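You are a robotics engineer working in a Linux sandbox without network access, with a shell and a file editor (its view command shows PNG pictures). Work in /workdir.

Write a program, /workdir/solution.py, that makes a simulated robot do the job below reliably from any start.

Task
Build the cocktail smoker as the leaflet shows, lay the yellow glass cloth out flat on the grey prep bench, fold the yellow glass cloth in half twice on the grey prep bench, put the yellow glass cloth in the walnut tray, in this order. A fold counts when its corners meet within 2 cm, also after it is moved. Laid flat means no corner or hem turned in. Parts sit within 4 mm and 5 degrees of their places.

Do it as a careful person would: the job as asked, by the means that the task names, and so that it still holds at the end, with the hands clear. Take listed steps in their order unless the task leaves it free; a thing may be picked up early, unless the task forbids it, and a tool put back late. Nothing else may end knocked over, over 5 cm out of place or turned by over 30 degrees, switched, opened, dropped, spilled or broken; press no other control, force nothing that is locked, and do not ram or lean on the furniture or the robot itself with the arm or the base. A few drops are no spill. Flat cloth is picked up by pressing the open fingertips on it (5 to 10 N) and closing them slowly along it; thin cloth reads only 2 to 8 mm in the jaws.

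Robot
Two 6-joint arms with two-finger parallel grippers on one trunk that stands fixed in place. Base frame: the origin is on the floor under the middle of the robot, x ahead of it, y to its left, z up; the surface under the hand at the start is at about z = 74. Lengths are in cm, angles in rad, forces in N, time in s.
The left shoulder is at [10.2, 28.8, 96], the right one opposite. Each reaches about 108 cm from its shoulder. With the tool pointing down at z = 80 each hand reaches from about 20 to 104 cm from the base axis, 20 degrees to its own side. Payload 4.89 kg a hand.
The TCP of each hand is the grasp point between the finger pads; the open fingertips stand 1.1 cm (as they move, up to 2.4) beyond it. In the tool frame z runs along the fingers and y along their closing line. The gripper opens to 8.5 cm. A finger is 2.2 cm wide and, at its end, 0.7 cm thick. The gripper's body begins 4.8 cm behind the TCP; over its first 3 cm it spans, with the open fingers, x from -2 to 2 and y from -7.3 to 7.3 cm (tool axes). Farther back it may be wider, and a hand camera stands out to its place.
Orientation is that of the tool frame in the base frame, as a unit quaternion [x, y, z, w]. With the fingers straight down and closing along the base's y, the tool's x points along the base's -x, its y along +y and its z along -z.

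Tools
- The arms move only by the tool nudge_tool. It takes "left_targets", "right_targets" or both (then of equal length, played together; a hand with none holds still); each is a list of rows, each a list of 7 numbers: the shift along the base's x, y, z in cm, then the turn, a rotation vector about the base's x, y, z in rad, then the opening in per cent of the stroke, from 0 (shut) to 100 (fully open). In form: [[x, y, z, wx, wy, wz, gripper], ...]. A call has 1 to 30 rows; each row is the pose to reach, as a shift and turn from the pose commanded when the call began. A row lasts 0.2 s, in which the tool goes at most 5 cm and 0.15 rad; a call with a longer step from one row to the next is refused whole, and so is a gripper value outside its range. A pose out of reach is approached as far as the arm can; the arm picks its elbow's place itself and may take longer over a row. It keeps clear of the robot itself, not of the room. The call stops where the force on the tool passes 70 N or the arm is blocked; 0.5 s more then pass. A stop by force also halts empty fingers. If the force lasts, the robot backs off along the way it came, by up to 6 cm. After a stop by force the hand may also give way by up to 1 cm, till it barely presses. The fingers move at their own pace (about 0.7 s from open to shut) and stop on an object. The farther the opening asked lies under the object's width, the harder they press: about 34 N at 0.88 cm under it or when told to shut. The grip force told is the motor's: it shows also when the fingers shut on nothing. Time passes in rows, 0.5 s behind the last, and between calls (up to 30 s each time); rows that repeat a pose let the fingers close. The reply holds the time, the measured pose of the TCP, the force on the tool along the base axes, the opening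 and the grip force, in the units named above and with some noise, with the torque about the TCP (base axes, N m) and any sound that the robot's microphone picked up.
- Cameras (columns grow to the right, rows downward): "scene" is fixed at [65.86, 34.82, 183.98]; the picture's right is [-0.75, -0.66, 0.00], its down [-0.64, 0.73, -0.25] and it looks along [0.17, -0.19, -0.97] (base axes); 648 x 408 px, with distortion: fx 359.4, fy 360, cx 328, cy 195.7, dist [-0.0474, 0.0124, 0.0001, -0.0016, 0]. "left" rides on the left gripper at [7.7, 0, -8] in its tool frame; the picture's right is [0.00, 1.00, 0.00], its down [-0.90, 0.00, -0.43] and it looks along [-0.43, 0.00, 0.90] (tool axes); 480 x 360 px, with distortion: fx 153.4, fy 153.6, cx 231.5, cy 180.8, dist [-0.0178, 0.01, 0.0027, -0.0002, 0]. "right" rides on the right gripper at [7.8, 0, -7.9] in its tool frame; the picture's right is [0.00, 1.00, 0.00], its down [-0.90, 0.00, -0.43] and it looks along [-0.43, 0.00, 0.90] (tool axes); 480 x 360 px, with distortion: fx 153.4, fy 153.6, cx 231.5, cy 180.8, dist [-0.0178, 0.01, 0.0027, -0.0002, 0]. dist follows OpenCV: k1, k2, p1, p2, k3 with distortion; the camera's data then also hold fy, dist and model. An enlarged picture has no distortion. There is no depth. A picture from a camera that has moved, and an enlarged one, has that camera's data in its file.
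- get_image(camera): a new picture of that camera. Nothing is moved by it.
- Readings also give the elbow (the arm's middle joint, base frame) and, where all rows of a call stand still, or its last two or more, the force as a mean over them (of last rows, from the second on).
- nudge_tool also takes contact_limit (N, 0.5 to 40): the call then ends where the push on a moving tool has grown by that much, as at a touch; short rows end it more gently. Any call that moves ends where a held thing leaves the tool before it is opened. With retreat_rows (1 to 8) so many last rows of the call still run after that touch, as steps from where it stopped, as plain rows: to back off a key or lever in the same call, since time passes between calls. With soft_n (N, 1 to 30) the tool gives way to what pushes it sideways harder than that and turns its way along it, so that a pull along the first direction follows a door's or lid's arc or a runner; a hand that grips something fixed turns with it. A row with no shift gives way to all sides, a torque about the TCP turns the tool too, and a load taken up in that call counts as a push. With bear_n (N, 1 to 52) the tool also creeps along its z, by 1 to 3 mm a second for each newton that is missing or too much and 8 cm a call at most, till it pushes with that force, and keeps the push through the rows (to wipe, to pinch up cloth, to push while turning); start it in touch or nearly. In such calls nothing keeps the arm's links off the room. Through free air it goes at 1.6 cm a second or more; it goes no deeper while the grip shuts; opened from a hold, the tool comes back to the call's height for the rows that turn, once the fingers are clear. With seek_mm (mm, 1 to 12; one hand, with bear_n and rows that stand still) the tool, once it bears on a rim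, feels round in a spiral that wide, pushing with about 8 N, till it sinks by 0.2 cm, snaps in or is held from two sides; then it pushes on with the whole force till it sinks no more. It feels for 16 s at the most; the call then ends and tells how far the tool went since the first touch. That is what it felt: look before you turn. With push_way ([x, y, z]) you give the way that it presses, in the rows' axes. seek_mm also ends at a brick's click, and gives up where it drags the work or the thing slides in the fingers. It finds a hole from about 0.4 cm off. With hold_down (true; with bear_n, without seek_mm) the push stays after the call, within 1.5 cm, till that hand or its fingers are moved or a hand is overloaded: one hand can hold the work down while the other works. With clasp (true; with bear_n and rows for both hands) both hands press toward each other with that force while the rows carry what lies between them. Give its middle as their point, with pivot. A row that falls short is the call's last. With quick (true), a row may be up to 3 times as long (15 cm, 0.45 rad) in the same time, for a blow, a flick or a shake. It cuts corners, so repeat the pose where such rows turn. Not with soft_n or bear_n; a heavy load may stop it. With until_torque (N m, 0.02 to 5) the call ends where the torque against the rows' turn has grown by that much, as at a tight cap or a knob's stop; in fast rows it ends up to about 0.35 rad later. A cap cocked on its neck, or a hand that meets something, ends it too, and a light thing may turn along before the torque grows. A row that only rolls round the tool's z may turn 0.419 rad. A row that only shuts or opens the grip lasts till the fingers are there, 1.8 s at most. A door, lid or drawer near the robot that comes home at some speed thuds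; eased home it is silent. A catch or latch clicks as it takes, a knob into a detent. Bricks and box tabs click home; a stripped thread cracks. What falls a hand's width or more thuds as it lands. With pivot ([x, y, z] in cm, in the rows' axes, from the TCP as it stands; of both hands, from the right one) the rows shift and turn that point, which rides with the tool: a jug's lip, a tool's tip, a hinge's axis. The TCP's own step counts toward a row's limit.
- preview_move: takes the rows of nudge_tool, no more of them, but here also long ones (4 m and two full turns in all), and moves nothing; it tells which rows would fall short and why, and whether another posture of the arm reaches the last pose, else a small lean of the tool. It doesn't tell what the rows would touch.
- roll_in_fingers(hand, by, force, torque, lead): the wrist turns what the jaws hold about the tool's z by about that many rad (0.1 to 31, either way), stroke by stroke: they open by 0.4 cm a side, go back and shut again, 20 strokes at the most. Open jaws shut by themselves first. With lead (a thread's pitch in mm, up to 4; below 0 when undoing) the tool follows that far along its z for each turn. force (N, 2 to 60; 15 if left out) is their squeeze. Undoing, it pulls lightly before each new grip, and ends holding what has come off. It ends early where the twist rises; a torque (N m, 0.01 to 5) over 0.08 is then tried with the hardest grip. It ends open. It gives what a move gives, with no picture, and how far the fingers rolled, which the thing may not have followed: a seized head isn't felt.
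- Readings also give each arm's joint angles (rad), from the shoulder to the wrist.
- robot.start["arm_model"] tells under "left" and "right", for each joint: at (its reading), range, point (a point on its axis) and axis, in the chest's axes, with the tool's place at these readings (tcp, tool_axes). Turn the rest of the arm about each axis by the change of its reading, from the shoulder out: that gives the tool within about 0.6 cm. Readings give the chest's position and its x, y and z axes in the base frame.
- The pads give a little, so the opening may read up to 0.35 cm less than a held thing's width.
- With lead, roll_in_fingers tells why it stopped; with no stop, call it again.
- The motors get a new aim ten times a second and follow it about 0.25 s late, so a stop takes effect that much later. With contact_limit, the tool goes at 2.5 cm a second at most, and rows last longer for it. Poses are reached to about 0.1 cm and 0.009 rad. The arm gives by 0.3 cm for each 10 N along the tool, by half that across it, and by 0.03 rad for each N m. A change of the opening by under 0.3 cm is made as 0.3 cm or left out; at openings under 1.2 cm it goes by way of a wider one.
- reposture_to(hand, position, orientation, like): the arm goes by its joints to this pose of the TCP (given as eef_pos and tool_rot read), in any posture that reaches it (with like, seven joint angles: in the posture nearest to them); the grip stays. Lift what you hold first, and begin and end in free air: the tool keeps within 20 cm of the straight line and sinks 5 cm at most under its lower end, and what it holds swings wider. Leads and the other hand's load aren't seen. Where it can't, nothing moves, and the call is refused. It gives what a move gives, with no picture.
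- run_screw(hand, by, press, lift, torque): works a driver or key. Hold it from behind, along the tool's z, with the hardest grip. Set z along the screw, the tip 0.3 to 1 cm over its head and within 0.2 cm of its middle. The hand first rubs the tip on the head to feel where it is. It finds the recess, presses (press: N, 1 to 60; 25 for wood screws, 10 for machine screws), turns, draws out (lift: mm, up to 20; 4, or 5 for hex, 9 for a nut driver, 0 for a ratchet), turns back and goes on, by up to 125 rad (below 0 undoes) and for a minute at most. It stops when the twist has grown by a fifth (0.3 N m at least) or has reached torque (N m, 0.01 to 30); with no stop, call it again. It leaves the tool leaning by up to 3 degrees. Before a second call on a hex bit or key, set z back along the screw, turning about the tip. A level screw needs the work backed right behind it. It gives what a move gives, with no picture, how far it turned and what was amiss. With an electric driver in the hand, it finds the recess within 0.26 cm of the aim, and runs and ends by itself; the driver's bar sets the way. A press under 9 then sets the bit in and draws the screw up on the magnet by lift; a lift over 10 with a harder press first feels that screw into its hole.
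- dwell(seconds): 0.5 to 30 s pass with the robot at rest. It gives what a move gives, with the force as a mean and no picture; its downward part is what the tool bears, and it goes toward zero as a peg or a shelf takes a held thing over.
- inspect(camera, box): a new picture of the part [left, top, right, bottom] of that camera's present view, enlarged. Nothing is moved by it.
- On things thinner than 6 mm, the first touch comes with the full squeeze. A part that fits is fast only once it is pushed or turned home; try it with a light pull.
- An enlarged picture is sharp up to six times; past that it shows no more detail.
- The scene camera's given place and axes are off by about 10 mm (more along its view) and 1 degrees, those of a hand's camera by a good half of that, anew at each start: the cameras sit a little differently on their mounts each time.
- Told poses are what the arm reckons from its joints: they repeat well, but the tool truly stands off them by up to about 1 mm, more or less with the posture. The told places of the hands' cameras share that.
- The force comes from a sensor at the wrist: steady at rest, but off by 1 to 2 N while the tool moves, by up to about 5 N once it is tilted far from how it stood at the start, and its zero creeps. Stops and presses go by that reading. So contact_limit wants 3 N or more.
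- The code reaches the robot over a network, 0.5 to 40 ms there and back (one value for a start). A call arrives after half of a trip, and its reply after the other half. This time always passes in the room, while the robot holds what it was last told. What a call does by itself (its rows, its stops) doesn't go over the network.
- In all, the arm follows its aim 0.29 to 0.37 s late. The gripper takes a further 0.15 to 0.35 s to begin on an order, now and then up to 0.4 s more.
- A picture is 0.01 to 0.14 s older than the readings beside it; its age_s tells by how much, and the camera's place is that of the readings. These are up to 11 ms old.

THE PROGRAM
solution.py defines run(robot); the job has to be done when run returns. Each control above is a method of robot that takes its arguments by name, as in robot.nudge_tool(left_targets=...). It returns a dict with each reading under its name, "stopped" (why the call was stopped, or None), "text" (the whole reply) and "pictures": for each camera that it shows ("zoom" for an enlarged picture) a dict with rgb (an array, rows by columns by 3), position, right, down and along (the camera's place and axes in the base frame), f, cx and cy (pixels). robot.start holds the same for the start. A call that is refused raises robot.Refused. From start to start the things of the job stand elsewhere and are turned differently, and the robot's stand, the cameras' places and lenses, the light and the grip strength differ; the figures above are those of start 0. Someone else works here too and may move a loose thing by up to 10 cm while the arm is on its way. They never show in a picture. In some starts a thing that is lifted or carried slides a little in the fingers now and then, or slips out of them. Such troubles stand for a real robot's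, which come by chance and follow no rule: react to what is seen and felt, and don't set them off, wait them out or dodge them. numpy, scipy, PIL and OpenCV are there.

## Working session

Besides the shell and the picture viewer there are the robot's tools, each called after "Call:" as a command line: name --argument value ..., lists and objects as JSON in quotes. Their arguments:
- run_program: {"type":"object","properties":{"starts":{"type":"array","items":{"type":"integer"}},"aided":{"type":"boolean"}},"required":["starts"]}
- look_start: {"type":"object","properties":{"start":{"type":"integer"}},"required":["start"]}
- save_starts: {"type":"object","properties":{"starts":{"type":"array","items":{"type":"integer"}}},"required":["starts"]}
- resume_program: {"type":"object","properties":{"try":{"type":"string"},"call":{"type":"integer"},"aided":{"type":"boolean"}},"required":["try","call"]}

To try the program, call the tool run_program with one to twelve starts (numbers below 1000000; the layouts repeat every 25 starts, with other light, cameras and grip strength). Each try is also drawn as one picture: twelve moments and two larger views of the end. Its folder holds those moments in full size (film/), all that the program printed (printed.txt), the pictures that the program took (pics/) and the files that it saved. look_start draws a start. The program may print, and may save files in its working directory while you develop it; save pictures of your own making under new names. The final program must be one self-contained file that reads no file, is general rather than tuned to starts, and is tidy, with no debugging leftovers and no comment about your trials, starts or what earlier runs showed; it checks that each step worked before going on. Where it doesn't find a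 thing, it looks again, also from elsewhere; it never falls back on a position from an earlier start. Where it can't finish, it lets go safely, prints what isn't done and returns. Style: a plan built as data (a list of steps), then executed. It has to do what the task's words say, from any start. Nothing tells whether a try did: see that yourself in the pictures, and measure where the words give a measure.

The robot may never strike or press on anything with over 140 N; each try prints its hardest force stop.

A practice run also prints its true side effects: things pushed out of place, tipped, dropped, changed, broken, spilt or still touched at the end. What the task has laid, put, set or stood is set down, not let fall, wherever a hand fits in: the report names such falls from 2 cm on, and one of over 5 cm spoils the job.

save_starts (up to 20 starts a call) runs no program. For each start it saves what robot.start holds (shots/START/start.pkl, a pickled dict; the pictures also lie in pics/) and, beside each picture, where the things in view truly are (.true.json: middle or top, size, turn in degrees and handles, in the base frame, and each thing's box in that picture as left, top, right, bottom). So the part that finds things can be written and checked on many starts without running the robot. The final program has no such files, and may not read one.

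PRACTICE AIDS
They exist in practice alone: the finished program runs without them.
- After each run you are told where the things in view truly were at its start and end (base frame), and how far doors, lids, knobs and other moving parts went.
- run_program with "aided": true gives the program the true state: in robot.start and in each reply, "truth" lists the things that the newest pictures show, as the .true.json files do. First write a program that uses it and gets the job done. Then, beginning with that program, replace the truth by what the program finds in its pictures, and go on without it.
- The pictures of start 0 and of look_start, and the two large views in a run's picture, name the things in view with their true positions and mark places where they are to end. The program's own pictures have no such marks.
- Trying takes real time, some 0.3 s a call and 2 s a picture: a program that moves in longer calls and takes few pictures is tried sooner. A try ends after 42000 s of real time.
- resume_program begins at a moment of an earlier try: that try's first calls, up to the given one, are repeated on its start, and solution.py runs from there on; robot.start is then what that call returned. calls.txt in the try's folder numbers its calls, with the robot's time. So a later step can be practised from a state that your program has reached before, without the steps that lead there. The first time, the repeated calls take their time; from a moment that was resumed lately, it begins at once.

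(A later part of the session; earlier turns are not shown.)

Call:
run_program --starts '[3,4]' --aided true

```text
start 3: the program ran to its end; ended at 242 s after 150 calls; force stops 0; side effects: none; picture: runs/023_start3/film.png
truly, at the start (base frame, cm): serving slate middle [65.5, 27.3, 75.1], turned -97.0 degrees; small rocks glass middle [96.6, 39.6, 78.4], turned 5.0 degrees; oak smoker top middle [95.0, 26.7, 77.0], turned -162.0 degrees; steel burner cup middle [81.0, 44.5, 75.4], turned -129.0 degrees; dark smoker lid middle [82.3, 34.0, 75.9], turned -13.0 degrees; yellow glass cloth middle [81.9, -1.2, 76.0], its own corners [[84.1, -10.0, 74.1], [72.7, -2.1, 74.4], [70.1, -5.6, 74.4], [95.0, 2.2, 74.1]], 34% lying open; grey prep bench top [96.8, 2.3, 74.0], turned -90.0 degrees; cloth tray top [77.9, -37.1, 74.6], turned -88.0 degrees; smoker board middle [87.0, 33.0, 74.4], turned -83.0 degrees
truly, at the end (base frame, cm): serving slate middle [65.5, 27.3, 75.1], turned -97.0 degrees; small rocks glass middle [65.4, 27.3, 79.2], turned 5.0 degrees; oak smoker top middle [65.4, 27.2, 84.2], turned -162.0 degrees; steel burner cup middle [65.4, 27.2, 86.1], turned 172.0 degrees; dark smoker lid middle [65.4, 27.2, 87.3], turned -13.0 degrees; yellow glass cloth middle [81.9, -1.2, 76.0], its own corners [[84.1, -10.0, 74.1], [72.7, -2.1, 74.4], [70.1, -5.6, 74.4], [95.0, 2.2, 74.1]], 34% lying open; grey prep bench top [96.8, 2.3, 74.0], turned -90.0 degrees; cloth tray top [77.9, -37.1, 74.6], turned -88.0 degrees; walnut tray middle [77.9, -37.1, 75.3], turned -88.0 degrees; smoker board middle [87.0, 32.9, 74.4], turned -83.0 degrees; small white bowl middle [65.3, -62.2, 75.4], turned 180.0 degrees
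r [ 0.07 -0.15  0.  ] tilt 0 [-0.03 -0.   -0.06] [0. 0. 0.]
[ 110] lowered oak top      [-0.    0.    2.27] t180 s0.00 0.04
[ 122] examine oak top      [65.46 27.15 84.23] t0 s0.84 err [-0.04 -0.15  0.03] tilt 0
[ 129] examine burner cup   [80.97 44.36 75.44] t76 s0.74 err [-0.03 -0.14  0.04] tilt 76
[ 137] follow  burner cup   [80.96 44.34 75.43] t76 s0.65 err [-0.04 -0.16  0.03] tilt 76
[ 140] follow  burner cup   [80.97 44.35 75.46] t76 s0.72 err [-0.03 -0.15  0.06] tilt 76
[ 142] grip    burner cup   [80.97 44.36 75.44] t76 s0.74 err [-0.03 -0.14  0.04] tilt 76
[ 148] follow  burner cup   [59.94 22.82 90.34] t9 s0.50 err [-0.06 -0.18  0.14] tilt 0
[ 148] hold    burner cup   [59.94 22.82 90.34] t9 s0.50 err [-0.06 -0.18  0.14] tilt 0 [ 0.24 -0.    0.08] [-0.06  0.   -0.11]
[ 154] lowered burner cup   [-0.59  0.    1.67] t122 s0.00 0.95
[ 168] examine burner cup   [65.7  27.28 86.16] t12 s0.46 err [0.2  0.08 0.16] tilt 0
[ 173] follow  burner cup   [65.82 27.33 85.73] t12 s0.39 err [ 0.32  0.13 -0.27] tilt 0
[ 176] follow  burner cup   [65.8  27.26 85.83] t12 s0.39 err [ 0.3   0.06 -0.17] tilt 0
[ 178] grip    burner cup   [65.7  27.28 86.16] t12 s0.46 err [0.2  0.08 0.06] tilt 0
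[ 181] follow  oak top      [65.48 27.16 84.18] t0 s0.96 err [-0.02 -0.04 -0.02] tilt 0
[ 181] follow  burner cup   [71.38 30.55 90.08] t11 s0.75 err [ 0.08 -0.05 -0.02] tilt 12
[ 181] hold    burner cup   [71.38 30.55 90.08] t11 s0.75 err [ 0.08 -0.05 -0.02] tilt 12 [ 0.44 -0.    0.14] [-0.2  -0.   -0.01]
[ 188] lowered burner cup   [ 0.09 -0.    2.63] t177 s0.00 -0.04
[ 200] examine burner cup   [65.39 27.12 86.07] t0 s0.73 err [-0.01 -0.08 -0.03] tilt 0
[ 207] examine lid          [82.26 33.83 75.89] t0 s0.88 err [-0.04 -0.07 -0.01] tilt 0
[ 212] follow  lid          [82.28 33.82 75.89] t0 s0.79 err [-0.02 -0.08 -0.01] tilt 0
[ 215] follow  lid          [82.27 33.82 75.91] t0 s0.74 err [-0.03 -0.08  0.01] tilt 0
[ 217] grip    lid          [82.26 33.83 75.89] t0 s0.88 err [-0.04 -0.17 -0.01] tilt 0
[ 221] follow  burner cup   [65.43 27.16 86.2 ] t0 s0.90 err [ 0.03 -0.04  0.1 ] tilt 0
[ 221] follow  lid          [72.47 27.14 90.95] t2 s0.70 err [ 0.07 -0.06 -0.05] tilt 0
[ 221] hold    lid          [72.47 27.14 90.95] t2 s0.70 err [ 0.07 -0.06 -0.05] tilt 0 [-0.08  0.    0.01] [ 0.04 -0.    0.  ]
[ 228] lowered lid          [-0.02  0.    1.53] t180 s0.00 -0.01
[ 239] examine lid          [65.41 27.15 87.28] t0 s0.88 err [ 0.01 -0.05 -0.02] tilt 0
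done real 240.9263813495636

start 4: the program ran to its end; ended at 244 s after 151 calls; force stops 0; side effects: none; picture: runs/023_start4/film.png
truly, at the start (base frame, cm): serving slate middle [65.4, 30.4, 75.1], turned 33.0 degrees; small rocks glass middle [93.4, 38.5, 78.7], turned 74.0 degrees; oak smoker top middle [96.1, 25.8, 76.7], turned 45.0 degrees; steel burner cup middle [82.5, 40.6, 76.2], turned 174.0 degrees; dark smoker lid middle [77.6, 27.8, 75.6], turned -9.0 degrees; yellow glass cloth middle [81.9, -1.3, 76.0], its own corners [[84.1, -10.0, 74.1], [72.7, -2.2, 74.4], [70.1, -5.6, 74.4], [95.0, 2.1, 74.1]], 34% lying open; grey prep bench top [96.8, 2.3, 74.0], turned -90.0 degrees; cloth tray top [77.4, -28.6, 74.6], turned -82.0 degrees; walnut tray middle [77.4, -28.6, 75.3], turned -82.0 degrees; smoker board middle [87.1, 35.7, 74.4], turned -96.0 degrees
truly, at the end (base frame, cm): serving slate middle [65.4, 30.4, 75.1], turned 33.0 degrees; small rocks glass middle [65.2, 30.4, 79.2], turned 75.0 degrees; oak smoker top middle [65.2, 30.4, 84.2], turned 59.0 degrees; steel burner cup middle [65.2, 30.4, 86.1], turned 175.0 degrees; dark smoker lid middle [65.2, 30.3, 87.3], turned 95.0 degrees; yellow glass cloth middle [81.9, -1.3, 76.0], its own corners [[84.1, -10.0, 74.1], [72.7, -2.2, 74.4], [70.1, -5.6, 74.4], [95.0, 2.1, 74.1]], 34% lying open; grey prep bench top [96.8, 2.3, 74.0], turned -90.0 degrees; cloth tray top [77.4, -28.6, 74.6], turned -82.0 degrees; walnut tray middle [77.4, -28.6, 75.3], turned -82.0 degrees; smoker board middle [87.1, 35.7, 74.4], turned -96.0 degrees; small white bowl middle [65.3, -62.2, 75.4], turned 180.0 degrees
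0 s0.85 err [0.06 0.04 0.07] tilt 0
[ 144] grip    burner cup   [82.5  40.69 76.29] t0 s0.85 err [ 0.   -0.01 -0.01] tilt 0
[ 148] follow  oak top      [65.15 30.4  84.14] t0 s0.99 err [-0.05  0.   -0.06] tilt 0
[ 148] follow  burner cup   [72.22 30.47 90.1 ] t0 s0.78 err [ 0.02 -0.03 -0.  ] tilt 0
[ 148] hold    burner cup   [72.22 30.47 90.1 ] t0 s0.78 err [ 0.02 -0.03 -0.  ] tilt 0 [-0.12  0.    0.08] [0.01 0.   0.  ]
[ 156] lowered burner cup   [ 0.02 -0.    2.24] t180 s0.00 0.34
[ 168] examine burner cup   [65.11 30.47 86.07] t0 s0.69 err [-0.09  0.07 -0.03] tilt 0
[ 175] examine lid          [77.57 27.9  75.66] t19 s0.89 err [-0.03  0.1   0.06] tilt 18
[ 182] follow  lid          [77.55 27.84 75.69] t19 s0.80 err [-0.05  0.04  0.09] tilt 18
[ 184] follow  lid          [77.56 27.84 75.71] t19 s0.76 err [-0.04  0.04  0.11] tilt 18
[ 187] grip    lid          [77.57 27.9  75.66] t19 s0.89 err [-0.03  0.1   0.06] tilt 18
[ 191] follow  burner cup   [65.16 30.42 86.17] t0 s0.90 err [-0.04  0.02  0.07] tilt 0
[ 191] follow  lid          [70.8  34.09 91.18] t20 s0.77 err [-0.2  -0.11  0.18] tilt 1
[ 191] hold    lid          [70.8  34.09 91.18] t20 s0.77 err [-0.2  -0.11  0.18] tilt 1 [-0.02 -0.   -0.24] [0.33 0.   0.1 ]
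[ 198] lowered lid          [0.3  0.   1.33] t152 s0.00 1.86
[ 202] follow  burner cup   [65.16 30.47 86.09] t0 s0.88 err [-0.04  0.07 -0.01] tilt 0
[ 202] follow  lid          [60.1  35.27 90.87] t1 s0.75 err [ 0.2  -0.13  0.27] tilt 20
[ 202] hold    lid          [60.1  35.27 90.87] t1 s0.75 err [ 0.2  -0.13  0.27] tilt 20 [0.03 0.   0.  ] [0. 0. 0.]
[ 208] lowered lid          [0.3  0.   1.33] t152 s0.00 0.9
[ 211] follow  burner cup   [65.18 30.44 86.09] t0 s0.87 err [-0.02  0.04 -0.01] tilt 0
[ 211] follow  lid          [60.04 35.17 90.91] t1 s0.73 err [ 0.14 -0.13  0.21] tilt 19
[ 211] hold    lid          [60.04 35.17 90.91] t1 s0.73 err [ 0.14 -0.13  0.21] tilt 19 [ 0.03  0.   -0.01] [0.01 0.   0.  ]
[ 217] lowered lid          [0.3  0.   1.33] t152 s0.00 0.89
[ 221] follow  burner cup   [65.2  30.44 86.09] t0 s0.86 err [ 0.    0.04 -0.01] tilt 0
[ 221] follow  lid          [60.01 35.22 90.99] t1 s0.70 err [ 0.11 -0.08  0.29] tilt 19
[ 221] hold    lid          [60.01 35.22 90.99] t1 s0.70 err [ 0.11 -0.08  0.29] tilt 19 [ 0.05  0.   -0.05] [0.02 0.   0.01]
[ 227] lowered lid          [0.3  0.   1.33] t152 s0.00 0.88
[ 240] examine lid          [65.17 30.38 87.34] t0 s0.85 err [-0.03  0.08  0.04] tilt 0
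done real 250.77724361419678
```

```bash
cd /workdir; head -19 runs/023_start4/printed.txt; head -12 runs/023_start3/printed.txt
```

```text
mount [ 0.17 -0.19 -0.26  0.   -0.01  0.  ] real 43.54800057411194
[  52] examine glass        [93.36 38.5  78.64] t0 s0.82 err [-0.04  0.   -0.06] tilt 0
[  58] follow  glass        [93.37 38.47 78.72] t0 s0.82 err [-0.03 -0.03  0.02] tilt 0
[  60] follow  glass        [93.37 38.46 78.69] t0 s0.76 err [-0.03 -0.04 -0.01] tilt 0
[  63] grip    glass        [93.36 38.5  78.64] t0 s0.82 err [-0.04  0.   -0.06] tilt 0
[  67] follow  slate's ring [65.39 30.44 75.86] t0 s0.99 err [-0.01  0.04  0.76] tilt 0
[  67] follow  glass        [72.4  30.37 82.61] t2 s0.73 err [ 0.1  -0.03  0.11] tilt 0
[  67] hold    glass        [72.4  30.37 82.61] t2 s0.73 err [ 0.1  -0.03  0.11] tilt 0 [-0.22 -0.   -0.12] [0.03 0.   0.  ]
[  74] lowered glass        [-0.09  0.    1.76] t179 s0.00 0.12
[  86] examine glass        [65.14 30.44 79.17] t0 s0.92 err [-0.06  0.04 -0.03] tilt 0
[  94] examine oak top      [96.06 25.83 76.68] t17 s0.79 err [-0.04  0.03 -0.02] tilt 17
[  98] follow  oak top      [96.06 25.8  76.74] t17 s0.79 err [-0.04 -0.    0.04] tilt 17
[ 101] follow  oak top      [96.05 25.79 76.71] t17 s0.67 err [-0.05 -0.01  0.01] tilt 17
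[ 103] grip    oak top      [96.06 25.83 76.68] t17 s0.79 err [-0.04  0.03 -0.02] tilt 17
[ 108] follow  glass        [65.17 30.4  79.16] t0 s0.85 err [-0.03  0.   -0.04] tilt 0
[ 108] follow  oak top      [72.07 29.24 87.58] t1 s0.63 err [-0.03  0.04 -0.02] tilt 0
[ 108] hold    oak top      [72.07 29.24 87.58] t1 s0.63 err [-0.03  0.04 -0.02] tilt 0 [-0.05 -0.   -0.06] [-0.01  0.    0.  ]
[ 114] lowered oak top      [0.5  0.   2.24] t156 s0.00 -0.05
[ 126] examine oak top      [65.13 30.44 84.18] t0 s0.87 err [-0.07  0.04 -0.02] tilt 0
mount [ 0.58  0.28 -0.05  0.   -0.   -0.01] real 41.544827938079834
[  50] examine glass        [96.62 39.42 78.36] t19 s0.88 err [ 0.02 -0.18 -0.04] tilt 20
[  54] follow  glass        [96.64 39.43 78.42] t19 s0.86 err [ 0.04 -0.17  0.02] tilt 20
[  57] follow  glass        [96.61 39.44 78.52] t19 s0.74 err [ 0.01 -0.16  0.12] tilt 20
[  59] grip    glass        [96.62 39.42 78.36] t19 s0.88 err [ 0.02 -0.18 -0.04] tilt 20
[  64] follow  slate's ring [65.52 27.18 75.88] t0 s0.95 err [ 0.02 -0.12  0.78] tilt 0
[  64] follow  glass        [72.39 27.98 82.61] t0 s0.69 err [ 0.09 -0.12  0.11] tilt 1
[  64] hold    glass        [72.39 27.98 82.61] t0 s0.69 err [ 0.09 -0.12  0.11] tilt 1 [-0.06  0.   -0.14] [ 0.  0. -0.]
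[  70] lowered glass        [ 0.54 -0.    1.78] t156 s0.00 0.02
[  82] examine glass        [65.43 27.16 79.09] t0 s0.91 err [ 0.03 -0.14 -0.11] tilt 0
[  90] examine oak top      [94.97 26.58 76.96] t0 s0.81 err [-0.03 -0.12 -0.04] tilt 0
[  94] follow  oak top      [94.96 26.59 76.97] t0 s0.77 err [-0.04 -0.11 -0.03] tilt 0
```

View /workdir/runs/023_start3/film.png

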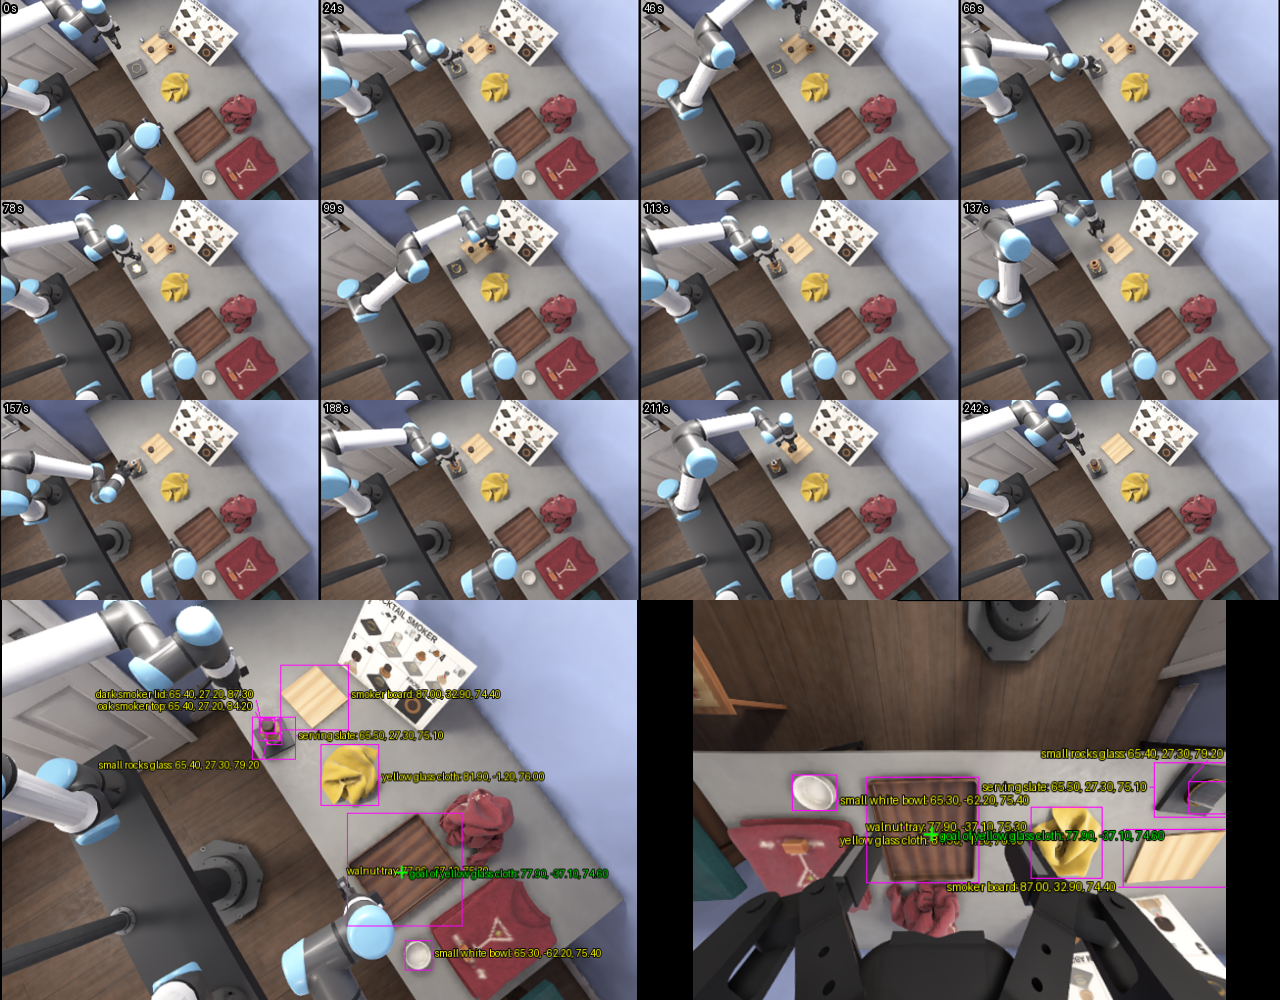

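```bash
cd /workdir; ls; ls src dev runs; wc -l src/*.py; cat src/a_base.py src/b_picture.py
```

```text
__pycache__
dev
pics
runs
shots
solution.py
src
start0
view
dev:
b.sh
cl.py
data.py
dbg.py
e1.py
e10.py
e11.py
e2.py
e3.py
e4.py
e5.py
e6.py
e7.py
e8.py
e9.py
errs.pkl
lay.py
lib.py
mk.sh
mont.py
over.pkl
pv.sh
r1.py
s1.py
s2.py
t1.py
t2.py
t3.py
t4.py
t5.py
t6.py
t7.py
v.py

runs:
003_start4
004_start4
005_start0
006_start0
007_start0
008_start0
009_start0
010_start0
011_start0
012_start0
013_start0
014_start0
015_start0
016_start0
017_start0
018_start0
019_start0
020_start102
020_start103
020_start104
020_start112
021_start105
021_start106
021_start107
021_start109
021_start110
021_start116
021_start117
021_start118
021_start120
021_start122
021_start123
021_start124
022_start3
022_start4
023_start3
023_start4

src:
a_base.py
b_picture.py
c_parts.py
d_arms.py
e_smoker.py
   75 src/a_base.py
   76 src/b_picture.py
  225 src/c_parts.py
  171 src/d_arms.py
  263 src/e_smoker.py
  810 total
"""Builds the cocktail smoker, lays the glass cloth flat, folds it twice and puts it in the tray.

Lengths are in cm, angles in rad, forces in N; places are in the robot's base frame.
"""
from dataclasses import dataclass, replace
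from functools import cached_property
from typing import Callable

import cv2
import numpy as np
from scipy import ndimage
from scipy.spatial.transform import Rotation

LEFT, RIGHT = HANDS = ("left", "right")
BENCH = 74.0
UP = np.array([0.0, 0.0, 1.0])
ARM_BASE = {LEFT: np.array([6.0, 42.0, 96.0]), RIGHT: np.array([6.0, -42.0, 96.0])}


class Trouble(Exception):
    """A step can't be finished."""


# ---------------------------------------------------------------- geometry

def vec(*values):
    return np.array(values, float)


def norm(v):
    return np.linalg.norm(v, axis=-1)


def unit(v):
    return v / np.maximum(norm(v), 1e-9)[..., None]


def level(v):
    """The horizontal part of a vector."""
    return vec(v[0], v[1], 0)


def at_height(point, z):
    return vec(point[0], point[1], z)


def heading(angle):
    return vec(np.cos(angle), np.sin(angle), 0)


def bearing(v):
    return np.arctan2(v[1], v[0])


def wrap(angle, period=2 * np.pi):
    return (angle + period / 2) % period - period / 2


def angle_between(a, b):
    return np.arctan2(norm(np.cross(a, b)), a @ b)


def turn(rotation_vector):
    return Rotation.from_rotvec(rotation_vector).as_matrix()


def swing(a, b):
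    """The rotation vector of the shortest turn from direction a to direction b."""
    return unit(np.cross(a, b)) * angle_between(a, b)


def leaning(angle, toward):
    """The unit vector that leans from the vertical by an angle toward a bearing."""
    return np.cos(angle) * UP + np.sin(angle) * heading(toward)


# ---------------------------------------------------------------- pictures

@dataclass
class Picture:
    """A picture without distortion; the columns of axes are its right, down and along."""
    rgb: np.ndarray
    eye: np.ndarray
    axes: np.ndarray
    f: float
    centre: np.ndarray

    @staticmethod
    def of(shot):
        axes = Rotation.from_matrix(np.column_stack([shot[k] for k in ("right", "down", "along")])).as_matrix()
        return Picture(np.asarray(shot["rgb"]), vec(*shot["position"]), axes, shot["f"], vec(shot["cx"], shot["cy"]))

    def mounted(self, error):
        """The picture with its camera's place corrected by a shift and a turn in its own axes."""
        return replace(self, eye=self.eye + self.axes @ error[:3], axes=self.axes @ turn(error[3:]))

    def pixels(self, points):
        local = (points - self.eye) @ self.axes
        return self.centre + self.f * local[..., :2] / np.maximum(local[..., 2:], 0.1)

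    def on_level(self, pixels, z):
        """Where the rays through pixels meet the height z."""
        flat = (np.asarray(pixels, float) - self.centre) / self.f
        rays = np.concatenate([flat, np.ones_like(flat[..., :1])], -1) @ self.axes.T
        return self.eye + rays * (z - self.eye[2]) / rays[..., 2:]

    def shows(self, points):
        pixels = self.pixels(points)
        return ((pixels > 1) & (pixels < np.array(self.rgb.shape[1::-1]) - 2)).all(-1)

    @cached_property
    def edges(self):
        """Thin edges, each as its strength (0 to 1) times the unit vector of twice its bearing."""
        smooth = cv2.GaussianBlur(np.sqrt(self.rgb.astype(np.float32) + 10), (0, 0), 1.0)
        dx, dy = (cv2.Sobel(smooth, cv2.CV_32F, i, 1 - i) / 8 for i in (1, 0))
        tensor = np.dstack([(dx * dx - dy * dy).mean(2), (2 * dx * dy).mean(2)])
        soft = np.hypot(*(cv2.GaussianBlur(d, (0, 0), 3.5) for d in (dx, dy)))
        crisp = np.sqrt(norm(tensor)) - np.sqrt((soft ** 2).mean(2))
        faint = max(0.04, 4 * np.sqrt(np.median(norm(tensor))))
        dx, dy = ((d * 30 / faint).astype(np.int16) for d in (dx, dy))
        strength = (cv2.Canny(dx, dy, 20, 30, L2gradient=True) > 0) * (crisp / faint - 0.4).clip(0, 1)
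        return (unit(tensor) * strength[..., None]).astype(np.float32)

    @cached_property
    def tints(self):
        """Lightness, red over green and green over blue, as logarithms against the grey of the bench."""
        log = np.log(cv2.GaussianBlur(self.rgb.astype(np.float32), (0, 0), 0.8) + 4)
        tints = np.dstack([log.mean(2), log[..., 0] - log[..., 1], log[..., 1] - log[..., 2]])
        return tints - np.median(tints[::4, ::4], axis=(0, 1))


def sample(image, pixels):
    """An image's values at a grid of pixels; zero outside it."""
    return cv2.remap(image, pixels.astype(np.float32), None, cv2.INTER_LINEAR)


def mosaic(plain, tiles):
    """Joins enlarged pictures of one view, at the exposure of that view's plain picture."""
    f = tiles[0].f
    corners = np.array([((vec(*t.rgb.shape[1::-1]) - 1) * k - t.centre) * f / t.f for t in tiles for k in (0, 1)])
    centre = -corners.min(0)
    size = (corners.max(0) + centre).astype(int)
    grid = np.dstack(np.meshgrid(np.arange(size[0]), np.arange(size[1]))) - centre
    joined = sample(plain.rgb.astype(np.float32), grid * plain.f / f + plain.centre)
    for tile in tiles:
        pixels = grid * tile.f / f + tile.centre
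        inside = ((pixels >= 0) & (pixels <= vec(*tile.rgb.shape[1::-1]) - 1)).all(-1)
        values = sample(tile.rgb.astype(np.float32), pixels)[inside]
        joined[inside] = values * np.median(joined[inside][::7] / (values[::7] + 1), axis=0)
    return replace(tiles[0], rgb=joined.clip(0, 255).astype(np.uint8), centre=centre)
```

```bash
cd /workdir; cat src/c_parts.py
```

```text
# ---------------------------------------------------------------- the smoker's parts, and finding them

@dataclass(frozen=True)
class Part:
    """A turned part. Its profile lists corners (radius, height, rounding), up the outside first.
    From above it shows as a ring or disc (inner radius, outer radius, height) of pixels that have its looks,
    and it counts as found where close pictures show the share proof of its outline."""
    name: str
    profile: tuple
    spot: tuple
    looks: Callable
    proof: float

    @property
    def height(self):
        return max(corner[1] for corner in self.profile)

    @property
    def radius(self):
        return max(corner[0] for corner in self.profile)

    @cached_property
    def solid(self):
        """Its section, a little thinned, by height and radius in cells of 0.1 mm."""
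        mask = np.zeros((1000, 1000), np.uint8)
        cv2.fillPoly(mask, [np.round(100 * np.array(self.profile)[:, :2]).astype(np.int32) + [0, 100]], 1)
        return ndimage.distance_transform_edt(mask) > 2 + 42 * max(corner[2] for corner in self.profile)


@dataclass
class Pose:
    """Where a part is; support is the share of its outline that the pictures show there."""
    foot: np.ndarray
    axis: np.ndarray
    support: float = 0.0

    def at(self, height):
        return self.foot + height * self.axis

    @property
    def tilt(self):
        return angle_between(self.axis, UP)


def golden(light, red, yellow):
    return yellow > 0.25


def dark_line(light, red, yellow):
    return (ndimage.grey_closing(light, 9) - light > 0.25) & (yellow < 0.2)


def oaken(light, red, yellow):
    return (red > 0.2) & (yellow > 0.15) & (yellow < 0.6)


def glinting(light, red, yellow):
    contrast = ndimage.maximum_filter(light, 9) - ndimage.minimum_filter(light, 9)
    return (contrast / 0.4).clip(0, 1) * (yellow < 0.06) * (red < 0.06)


def dark_brown(light, red, yellow):
    return (light < -0.3) & (red > 0.06) & (yellow < 0.18)


RING = Part("slate's ring", ((3.28, 0, 0), (3.28, 0.79, 0), (3.1, 0.8, 0), (2.9, 0.56, 0), (2.9, 0, 0)),
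            (2.8, 3.4, 2.1), golden, 0.8)
GLASS = Part("glass", ((2.8, 0.08, 0), (2.85, 7.42, 0), (2.61, 7.48, 0), (2.56, 1.0, 0), (0, 1.0, 0), (0, 0, 0)),
             (2.4, 3.0, 8.0), dark_line, 0.6)
TOP = Part("oak top", ((2.45, 0, 0), (2.45, 0.8, 0), (3.6, 0.8, 0), (3.6, 1.8, 0.2), (2.1, 1.82, 0),
                       (2.1, 4.2, 0.15), (1.42, 4.2, 0), (1.28, 4.02, 0), (1.28, 0, 0)),
           (0, 3.6, 2.7), oaken, 0.55)
CUP = Part("burner cup", ((1.05, 0, 0), (1.2, 0.17, 0), (1.2, 1.6, 0), (1.6, 1.58, 0), (1.6, 2.7, 0), (1.33, 2.7, 0),
                          (1.33, 1.9, 0), (1.03, 1.7, 0), (1.03, 0.2, 0), (0, 0.2, 0), (0, 0, 0)),
           (0, 1.6, 2.8), glinting, 0.45)
LID = Part("lid", ((2.24, 0, 0), (2.25, 1.96, 0.3), (0, 2.0, 0), (0, 1.3, 0), (1.8, 1.3, 0), (1.8, 0, 0)),
           (0, 2.3, 1.9), dark_brown, 0.65)


COARSE, FINE = (0.4, 0.2, 0.12), (0.12, 0.06, 0.03)


def outline(part, pose, eye):
    """Points and directions of the part's edges and silhouettes that can be seen from eye."""
    toward = eye - pose.foot
    side = unit(np.cross(pose.axis, toward + 1e-6))
    frame = np.column_stack([np.cross(side, pose.axis), side, pose.axis])
    eye = toward @ frame
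    points, directions = [], []
    for (radius, z, rounding), (next_radius, next_z, _) in zip(part.profile, part.profile[1:] + part.profile[:1]):
        angles = np.linspace(0, 2 * np.pi, int(20 * radius), endpoint=False)
        radial = np.column_stack([np.cos(angles), np.sin(angles), 0 * angles])
        along = np.cross(UP, radial)
        core = (radius - rounding) * radial + (z - rounding) * UP
        graze = unit(np.cross(along, eye - core))
        slope = (graze * (radial + UP)).sum(1, keepdims=True)
        points.append(core + rounding * np.where(np.abs(slope) >= 1, graze * np.sign(slope), unit(radial + UP)))
        directions.append(along)
        if abs(next_radius - radius) < 0.1 and radius < eye[0]:
            heights = np.arange(z + 0.15, next_z - 0.1, 0.3)[:, None] * UP
            for angle in np.arccos(radius / eye[0]) * vec(1, -1):
                points.append(radius * heading(angle) + heights)
                directions.append(np.tile(UP, (len(heights), 1)))
    points, directions = np.concatenate(points), np.concatenate(directions)
    rays = points[:, None] + unit(eye - points)[:, None] * np.arange(0.1, 8, 0.15)[:, None]
    cells = (100 * np.stack([rays[..., 2] + 1, norm(rays[..., :2])])).astype(int).clip(0, 999)
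    seen = ~part.solid[cells[0], cells[1]].any(1)
    return pose.foot + points[seen] @ frame.T, directions[seen] @ frame.T


def edge_offsets(picture, points, directions, blur):
    """For each point, the direction in which it moves across its edge in the picture,
    how far the picture's edge lies off that way, and how clearly it shows."""
    rays = points - picture.eye
    across = unit(np.cross(directions, rays))
    pixels = picture.pixels(points)
    tangent = unit(picture.pixels(points + 0.01 * directions) - pixels)
    normal = tangent[:, ::-1] * [1, -1]
    pixels_per_cm = ((picture.pixels(points + 0.01 * across) - pixels) * normal).sum(1) / 0.01
    width = max(1.2, blur * np.median(np.abs(pixels_per_cm)))
    steps = np.arange(-int(2.5 * width), int(2.5 * width) + 1)
    edges = sample(picture.edges, pixels[:, None] + steps[:, None] * normal[:, None])
    twice = np.column_stack([normal[:, 0] ** 2 - normal[:, 1] ** 2, 2 * normal[:, 0] * normal[:, 1]])
    agreement = (unit(edges) * twice[:, None]).sum(2).clip(0) ** 4
    weights = norm(edges) * agreement * np.exp(-0.5 * (steps / width) ** 2)
    total = weights.sum(1)
    return across, weights @ steps / (total + 1e-6) / pixels_per_cm, np.minimum(total / 0.6, 1)


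def fit(part, pictures, pose, blurs=FINE, tilting=True):
    """Draws a pose onto the edges in the pictures, from coarse to fine."""
    support = 0.0
    for blur in np.repeat(blurs, 4):
        middle = pose.at(part.height / 2)
        rows, offsets, weights = [], [], []
        for picture in pictures:
            points, directions = outline(part, pose, picture.eye)
            seen = picture.shows(points)
            if seen.sum() < 0.4 * len(seen):
                return replace(pose, support=0.0)
            across, offset, weight = edge_offsets(picture, points[seen], directions[seen], blur)
            rows.append(np.hstack([across, np.cross(points[seen] - middle, across) * tilting]))
            offsets.append(offset)
            weights.append(weight)
        rows, offsets, weights = (np.concatenate(x) for x in (rows, offsets, weights))
        step = np.linalg.solve(rows.T * weights @ rows + 0.3 * np.eye(6), rows.T * weights @ offsets)
        axis = turn(step[3:]) @ pose.axis
        support = weights.mean()
        pose = Pose(middle + step[:3] - axis * part.height / 2, axis)
    return replace(pose, support=support)


def spots(part, picture, count):
    """The places within the left arm's reach that look most like the part, each with how much it does."""
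    inner, outer, height = part.spot
    cell = 0.15
    x, y = np.meshgrid(np.arange(52, 112, cell), np.arange(-10, 90, cell), indexing="ij")
    grid = np.dstack([x, y, np.full_like(x, BENCH + height)])
    likeness = sample(part.looks(*np.moveaxis(picture.tints, 2, 0)).astype(np.float32), picture.pixels(grid))
    r = norm(np.dstack(np.mgrid[-40:41, -40:41])) * cell
    on, off = (r >= inner) & (r < outer), (r < inner - 0.6) | (r > outer + 0.6) & (r < outer + 1.8)
    response = cv2.filter2D(likeness, -1, on / on.sum() - off / off.sum())
    response *= picture.shows(grid) & (norm((grid - ARM_BASE[LEFT])[..., :2]) < 103)
    peaks = (response == ndimage.maximum_filter(response, 25)) & (response > 0.06)
    best = np.argsort(-response[peaks])[:count]
    return zip(grid[peaks][best], response[peaks][best])


def attitudes(part):
    """The axes from which a fit starts: upright, leaning on an edge, and lying."""
    lying = np.radians(76) if part is CUP else np.pi / 2
    around = np.arange(8) * np.pi / 4
    return [UP] + [leaning(0.3, a) for a in around[::2]] + [leaning(lying, a) for a in around] * (part in (CUP, GLASS))


def lowest_point(part, pose):
    return min(pose.at(z)[2] - radius * np.sin(pose.tilt) for radius, z, _ in part.profile)


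def resting(part, axis, picture, point, height):
    """The part on the bench with that axis, so that the picture shows its axis at that height on point."""
    z = BENCH + 0.45 - lowest_point(part, Pose(-height * axis, axis))
    return Pose(picture.on_level(picture.pixels(point), z) - height * axis, axis)


def best_fit(part, pictures, guesses):
    """The best pose that the guesses lead to."""
    tilting = part is not RING
    rough = [fit(part, pictures, guess, np.array(COARSE) * min(1, part.radius / 2.5), tilting) for guess in guesses]
    rough.sort(key=lambda pose: -pose.support)
    return max((fit(part, pictures, pose, FINE, tilting) for pose in rough[:4]), key=lambda pose: pose.support)


def search(part, pictures):
    """Likely poses of a part anywhere on the bench, best first."""
    found = []
    for picture in pictures:
        for point, likeness in spots(part, picture, 3):
            if part is RING:
                pose = best_fit(part, [picture], [Pose(point - part.height * UP, UP)])
            else:
                height = min(part.spot[2] - 0.5, part.height)
                guesses = [resting(part, axis, picture, point, height) for axis in attitudes(part)]
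                pose = best_fit(part, [p for p in pictures if p.shows(point)], guesses)
            if pose.support > 0.5 * part.proof:
                found.append((pose.support * likeness ** 0.5, pose))
    poses = [pose for _, pose in sorted(found, key=lambda entry: -entry[0])]
    return [pose for i, pose in enumerate(poses) if all(norm(pose.foot - other.foot) > 3 for other in poses[:i])]


def mount_error(pictures, rings):
    """The error of a hand camera's mount that reconciles where its pictures show one and the same ring.
    Also gives the ring's pose and the largest disagreement left, in cm."""
    rows, values = [], []
    for picture, ring in zip(pictures, rings):
        seen = (ring.at(RING.height) - picture.eye) @ picture.axes
        trust = np.eye(3) - 0.85 * np.outer(unit(seen), unit(seen))
        rows.append(trust @ np.column_stack([np.eye(3), np.cross(np.eye(3), seen).T, -picture.axes.T, seen]))
        values.append(-trust @ (seen + picture.eye @ picture.axes))
    rows, values = np.vstack(rows), np.concatenate(values)
    keep_small = np.diag([0.025] * 3 + [2.0] * 3 + [0] * 3 + [5.0])
    solution = np.linalg.solve(rows.T @ rows + keep_small ** 2, rows.T @ values)
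    return solution[:6], Pose(solution[6:9] - RING.height * UP, UP), np.abs(rows @ solution - values).max()
```

```bash
cd /workdir; cat src/d_arms.py
```

```text
# ---------------------------------------------------------------- the arms

STROKE = 8.5
FINGERS_DOWN = np.diag([-1.0, 1.0, -1.0])
CLEAR_HEIGHT = BENCH + 20


def finger_length(opening):
    """How far the fingertips stand beyond the TCP."""
    return 2.4 - 1.3 * ((opening - 0.5) / 8) ** 2


@dataclass(frozen=True)
class Aim:
    """A pose of the tool: fingers down, turned by yaw, then leaned by a horizontal rotation vector."""
    tcp: np.ndarray
    yaw: float = 0.0
    lean: np.ndarray = (0.0, 0.0, 0.0)

    @staticmethod
    def of(tcp, axes, yaw_near=0.0):
        lean = swing(-UP, axes[:, 2])
        yaw = bearing(-turn(-lean) @ axes[:, 0])
        return Aim(tcp, yaw_near + wrap(yaw - yaw_near), lean)

    @cached_property
    def axes(self):
        return turn(self.lean) @ turn(self.yaw * UP) @ FINGERS_DOWN

    def point(self, local):
        return self.tcp + local @ self.axes.T

    def moved(self, shift):
        return replace(self, tcp=self.tcp + shift)

    def raised_to(self, z):
        return self.moved(max(0, z - self.tcp[2]) * UP)

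    def toward(self, other, share):
        mix = [(1 - share) * np.asarray(a) + share * np.asarray(b)
               for a, b in ((self.tcp, other.tcp), (self.yaw, other.yaw), (self.lean, other.lean))]
        return Aim(*mix)


def spare_reach(hand, aim):
    """How much farther the upper arm and forearm could stretch with the tool at this aim."""
    wrist = aim.point(vec(0, 0, -24.2)) - ARM_BASE[hand]
    outward = heading(bearing(wrist) + np.arcsin(min(1, 13.4 / norm(wrist[:2]))) * (1 if hand == LEFT else -1))
    wrist = wrist - 10 * unit(np.cross(aim.axes[:, 2], np.cross(UP, outward)))
    return 81.7 - np.hypot(wrist @ outward, wrist[2])


def within_reach(hand, aim, pivot=0.0, spare=1.0):
    """The aim, leaned outward about a point on the tool's axis as little as the arm needs."""
    pivot = vec(0, 0, pivot)
    outward = np.cross(-UP, unit(level(aim.tcp - ARM_BASE[hand])))
    for angle in np.arange(0, 1.2, 0.02):
        axes = turn(angle * outward) @ aim.axes
        leaned = Aim.of(aim.point(pivot) - axes @ pivot, axes, aim.yaw)
        if spare_reach(hand, leaned) > spare:
            return leaned
    raise Trouble(f"the {hand} hand can't reach {np.round(aim.tcp)}")


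class Arms:
    """The robot's two hands and their cameras."""

    def __init__(self, robot):
        self.robot = robot
        self.aim, self.opening, self.force = {}, {}, {}
        self.read(robot.start)
        self.grip = dict(self.opening)
        self.mount = {hand: np.zeros(6) for hand in HANDS}
        self.cameras = {}
        for hand in HANDS:
            picture, aim = self.plain(hand), self.aim[hand]
            self.cameras[hand] = replace(picture, eye=(picture.eye - aim.tcp) @ aim.axes, axes=aim.axes.T @ picture.axes)

    def read(self, reply):
        for hand, sign in zip(HANDS, (1, -1)):
            joints = reply[f"{hand}_joint angles"]
            axes = Rotation.from_quat(reply[f"{hand}_tool_rot"]).as_matrix()
            self.aim[hand] = Aim.of(vec(*reply[f"{hand}_eef_pos"]), axes, sign * (joints[6] - joints[0]))
            self.opening[hand] = reply[f"{hand}_opening"]
            self.force[hand] = vec(*reply.get(f"{hand}_mean force", reply[f"{hand}_contact_force"]))

    def play(self, rows, **options):
        """Plays rows (aim, opening) for each hand named; tells why they were stopped, if they were."""
        for first in range(0, max(map(len, rows.values())), 30):
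            targets = {}
            for hand, all_rows in rows.items():
                start = self.aim[hand] if first == 0 else all_rows[first - 1][0]
                targets[f"{hand}_targets"] = [
                    [*map(float, aim.tcp - start.tcp),
                     *map(float, Rotation.from_matrix(aim.axes @ start.axes.T).as_rotvec()),
                     float(np.clip(100 * opening / STROKE, 0, 100))]
                    for aim, opening in all_rows[first:first + 30]]
                self.grip[hand] = all_rows[first:first + 30][-1][1]
            reply = self.robot.nudge_tool(**targets, **options)
            self.read(reply)
            if reply["stopped"]:
                return reply["stopped"]
        return None

    def follow(self, way, pace=4.0, rest=1, **options):
        """Moves through a list of {hand: aim} at pace cm a row; tells why it was stopped, if it was."""
        last = {hand: self.aim[hand] for hand in way[0]}
        rows = {hand: [] for hand in last}
        for goals in way:
            count = int(np.ceil(max(max(norm(goal.tcp - last[hand].tcp) / pace, 0.01,
                                        np.hypot(goal.yaw - last[hand].yaw, norm(np.subtract(goal.lean, last[hand].lean))) / 0.12)
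                                    for hand, goal in goals.items())))
            for hand, goal in goals.items():
                rows[hand] += [(last[hand].toward(goal, (i + 1) / count), self.grip[hand]) for i in range(count)]
            last = goals
        return self.play({hand: r + r[-1:] * rest for hand, r in rows.items()}, **options)

    def move(self, hand, *aims, **options):
        return self.follow([{hand: aim} for aim in aims], **options)

    def travel(self, hand, aim, height=CLEAR_HEIGHT, pace=4.0):
        """Goes to an aim over everything lower than the TCP at that height."""
        ends = [within_reach(hand, end.raised_to(height), spare=0.3) for end in (self.aim[hand], aim)]
        return self.move(hand, *ends, aim, pace=pace, rest=2)

    def feel(self, hand, aim, pace, force=4.0):
        """Moves toward an aim till something is touched; tells how far short of it the hand is."""
        self.move(hand, aim, pace=pace, rest=0, contact_limit=force)
        return norm(aim.tcp - self.aim[hand].tcp)

    def jaws(self, opening, *hands):
        self.play({hand: [(self.aim[hand], opening)] for hand in hands})

    def plain(self, hand):
        return Picture.of(self.robot.get_image(camera=hand)["pictures"][hand])

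    def zoom(self, hand, box):
        return Picture.of(self.robot.inspect(camera=hand, box=[int(x) for x in box])["pictures"]["zoom"])

    def camera(self, hand):
        """The hand's camera as it stands, without a new picture."""
        camera, aim = self.cameras[hand], self.aim[hand]
        return replace(camera, eye=aim.point(camera.eye), axes=aim.axes @ camera.axes).mounted(self.mount[hand])

    def close_up(self, hand, point, radius):
        """An enlarged picture of what lies within radius of a point."""
        camera = self.camera(hand)
        half = camera.f * radius / max(norm(point - camera.eye) - radius / 2, 1)
        size = vec(*camera.rgb.shape[1::-1])
        middle = camera.pixels(point).clip(20, size - 20)
        return self.zoom(hand, [*(middle - half).clip(0), *np.minimum(middle + half, size)]).mounted(self.mount[hand])

    def overview(self, hand):
        """A sharp picture of all that the camera sees above the fingers."""
        height, width = self.cameras[hand].rgb.shape[:2]
        tiles = [self.zoom(hand, vec(column, row, column + 1, row + 1) * np.tile([width, height], 2) / 3)
                 for row in range(2) for column in range(3)]
        return mosaic(self.plain(hand), tiles).mounted(self.mount[hand])

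    def viewpoint(self, hand, point, distance, toward, slant, pitch, roll=0.0):
        """The aim from which the camera sees a point from that distance, looking toward a bearing at a slant
        from the vertical, with the tool pitched and rolled so much; both slant more where reach is short."""
        for more in np.arange(0, 1, 0.05):
            lean = -(pitch + more) * heading(toward + np.pi / 2) + roll * heading(toward)
            eye = point + distance * leaning(slant + more, toward + np.pi)
            aim = Aim(eye - Aim(eye, toward, lean).axes @ self.cameras[hand].eye, toward, lean)
            if spare_reach(hand, aim) > 1:
                return aim
        raise Trouble(f"the {hand} camera can't get near {np.round(point)}")
```

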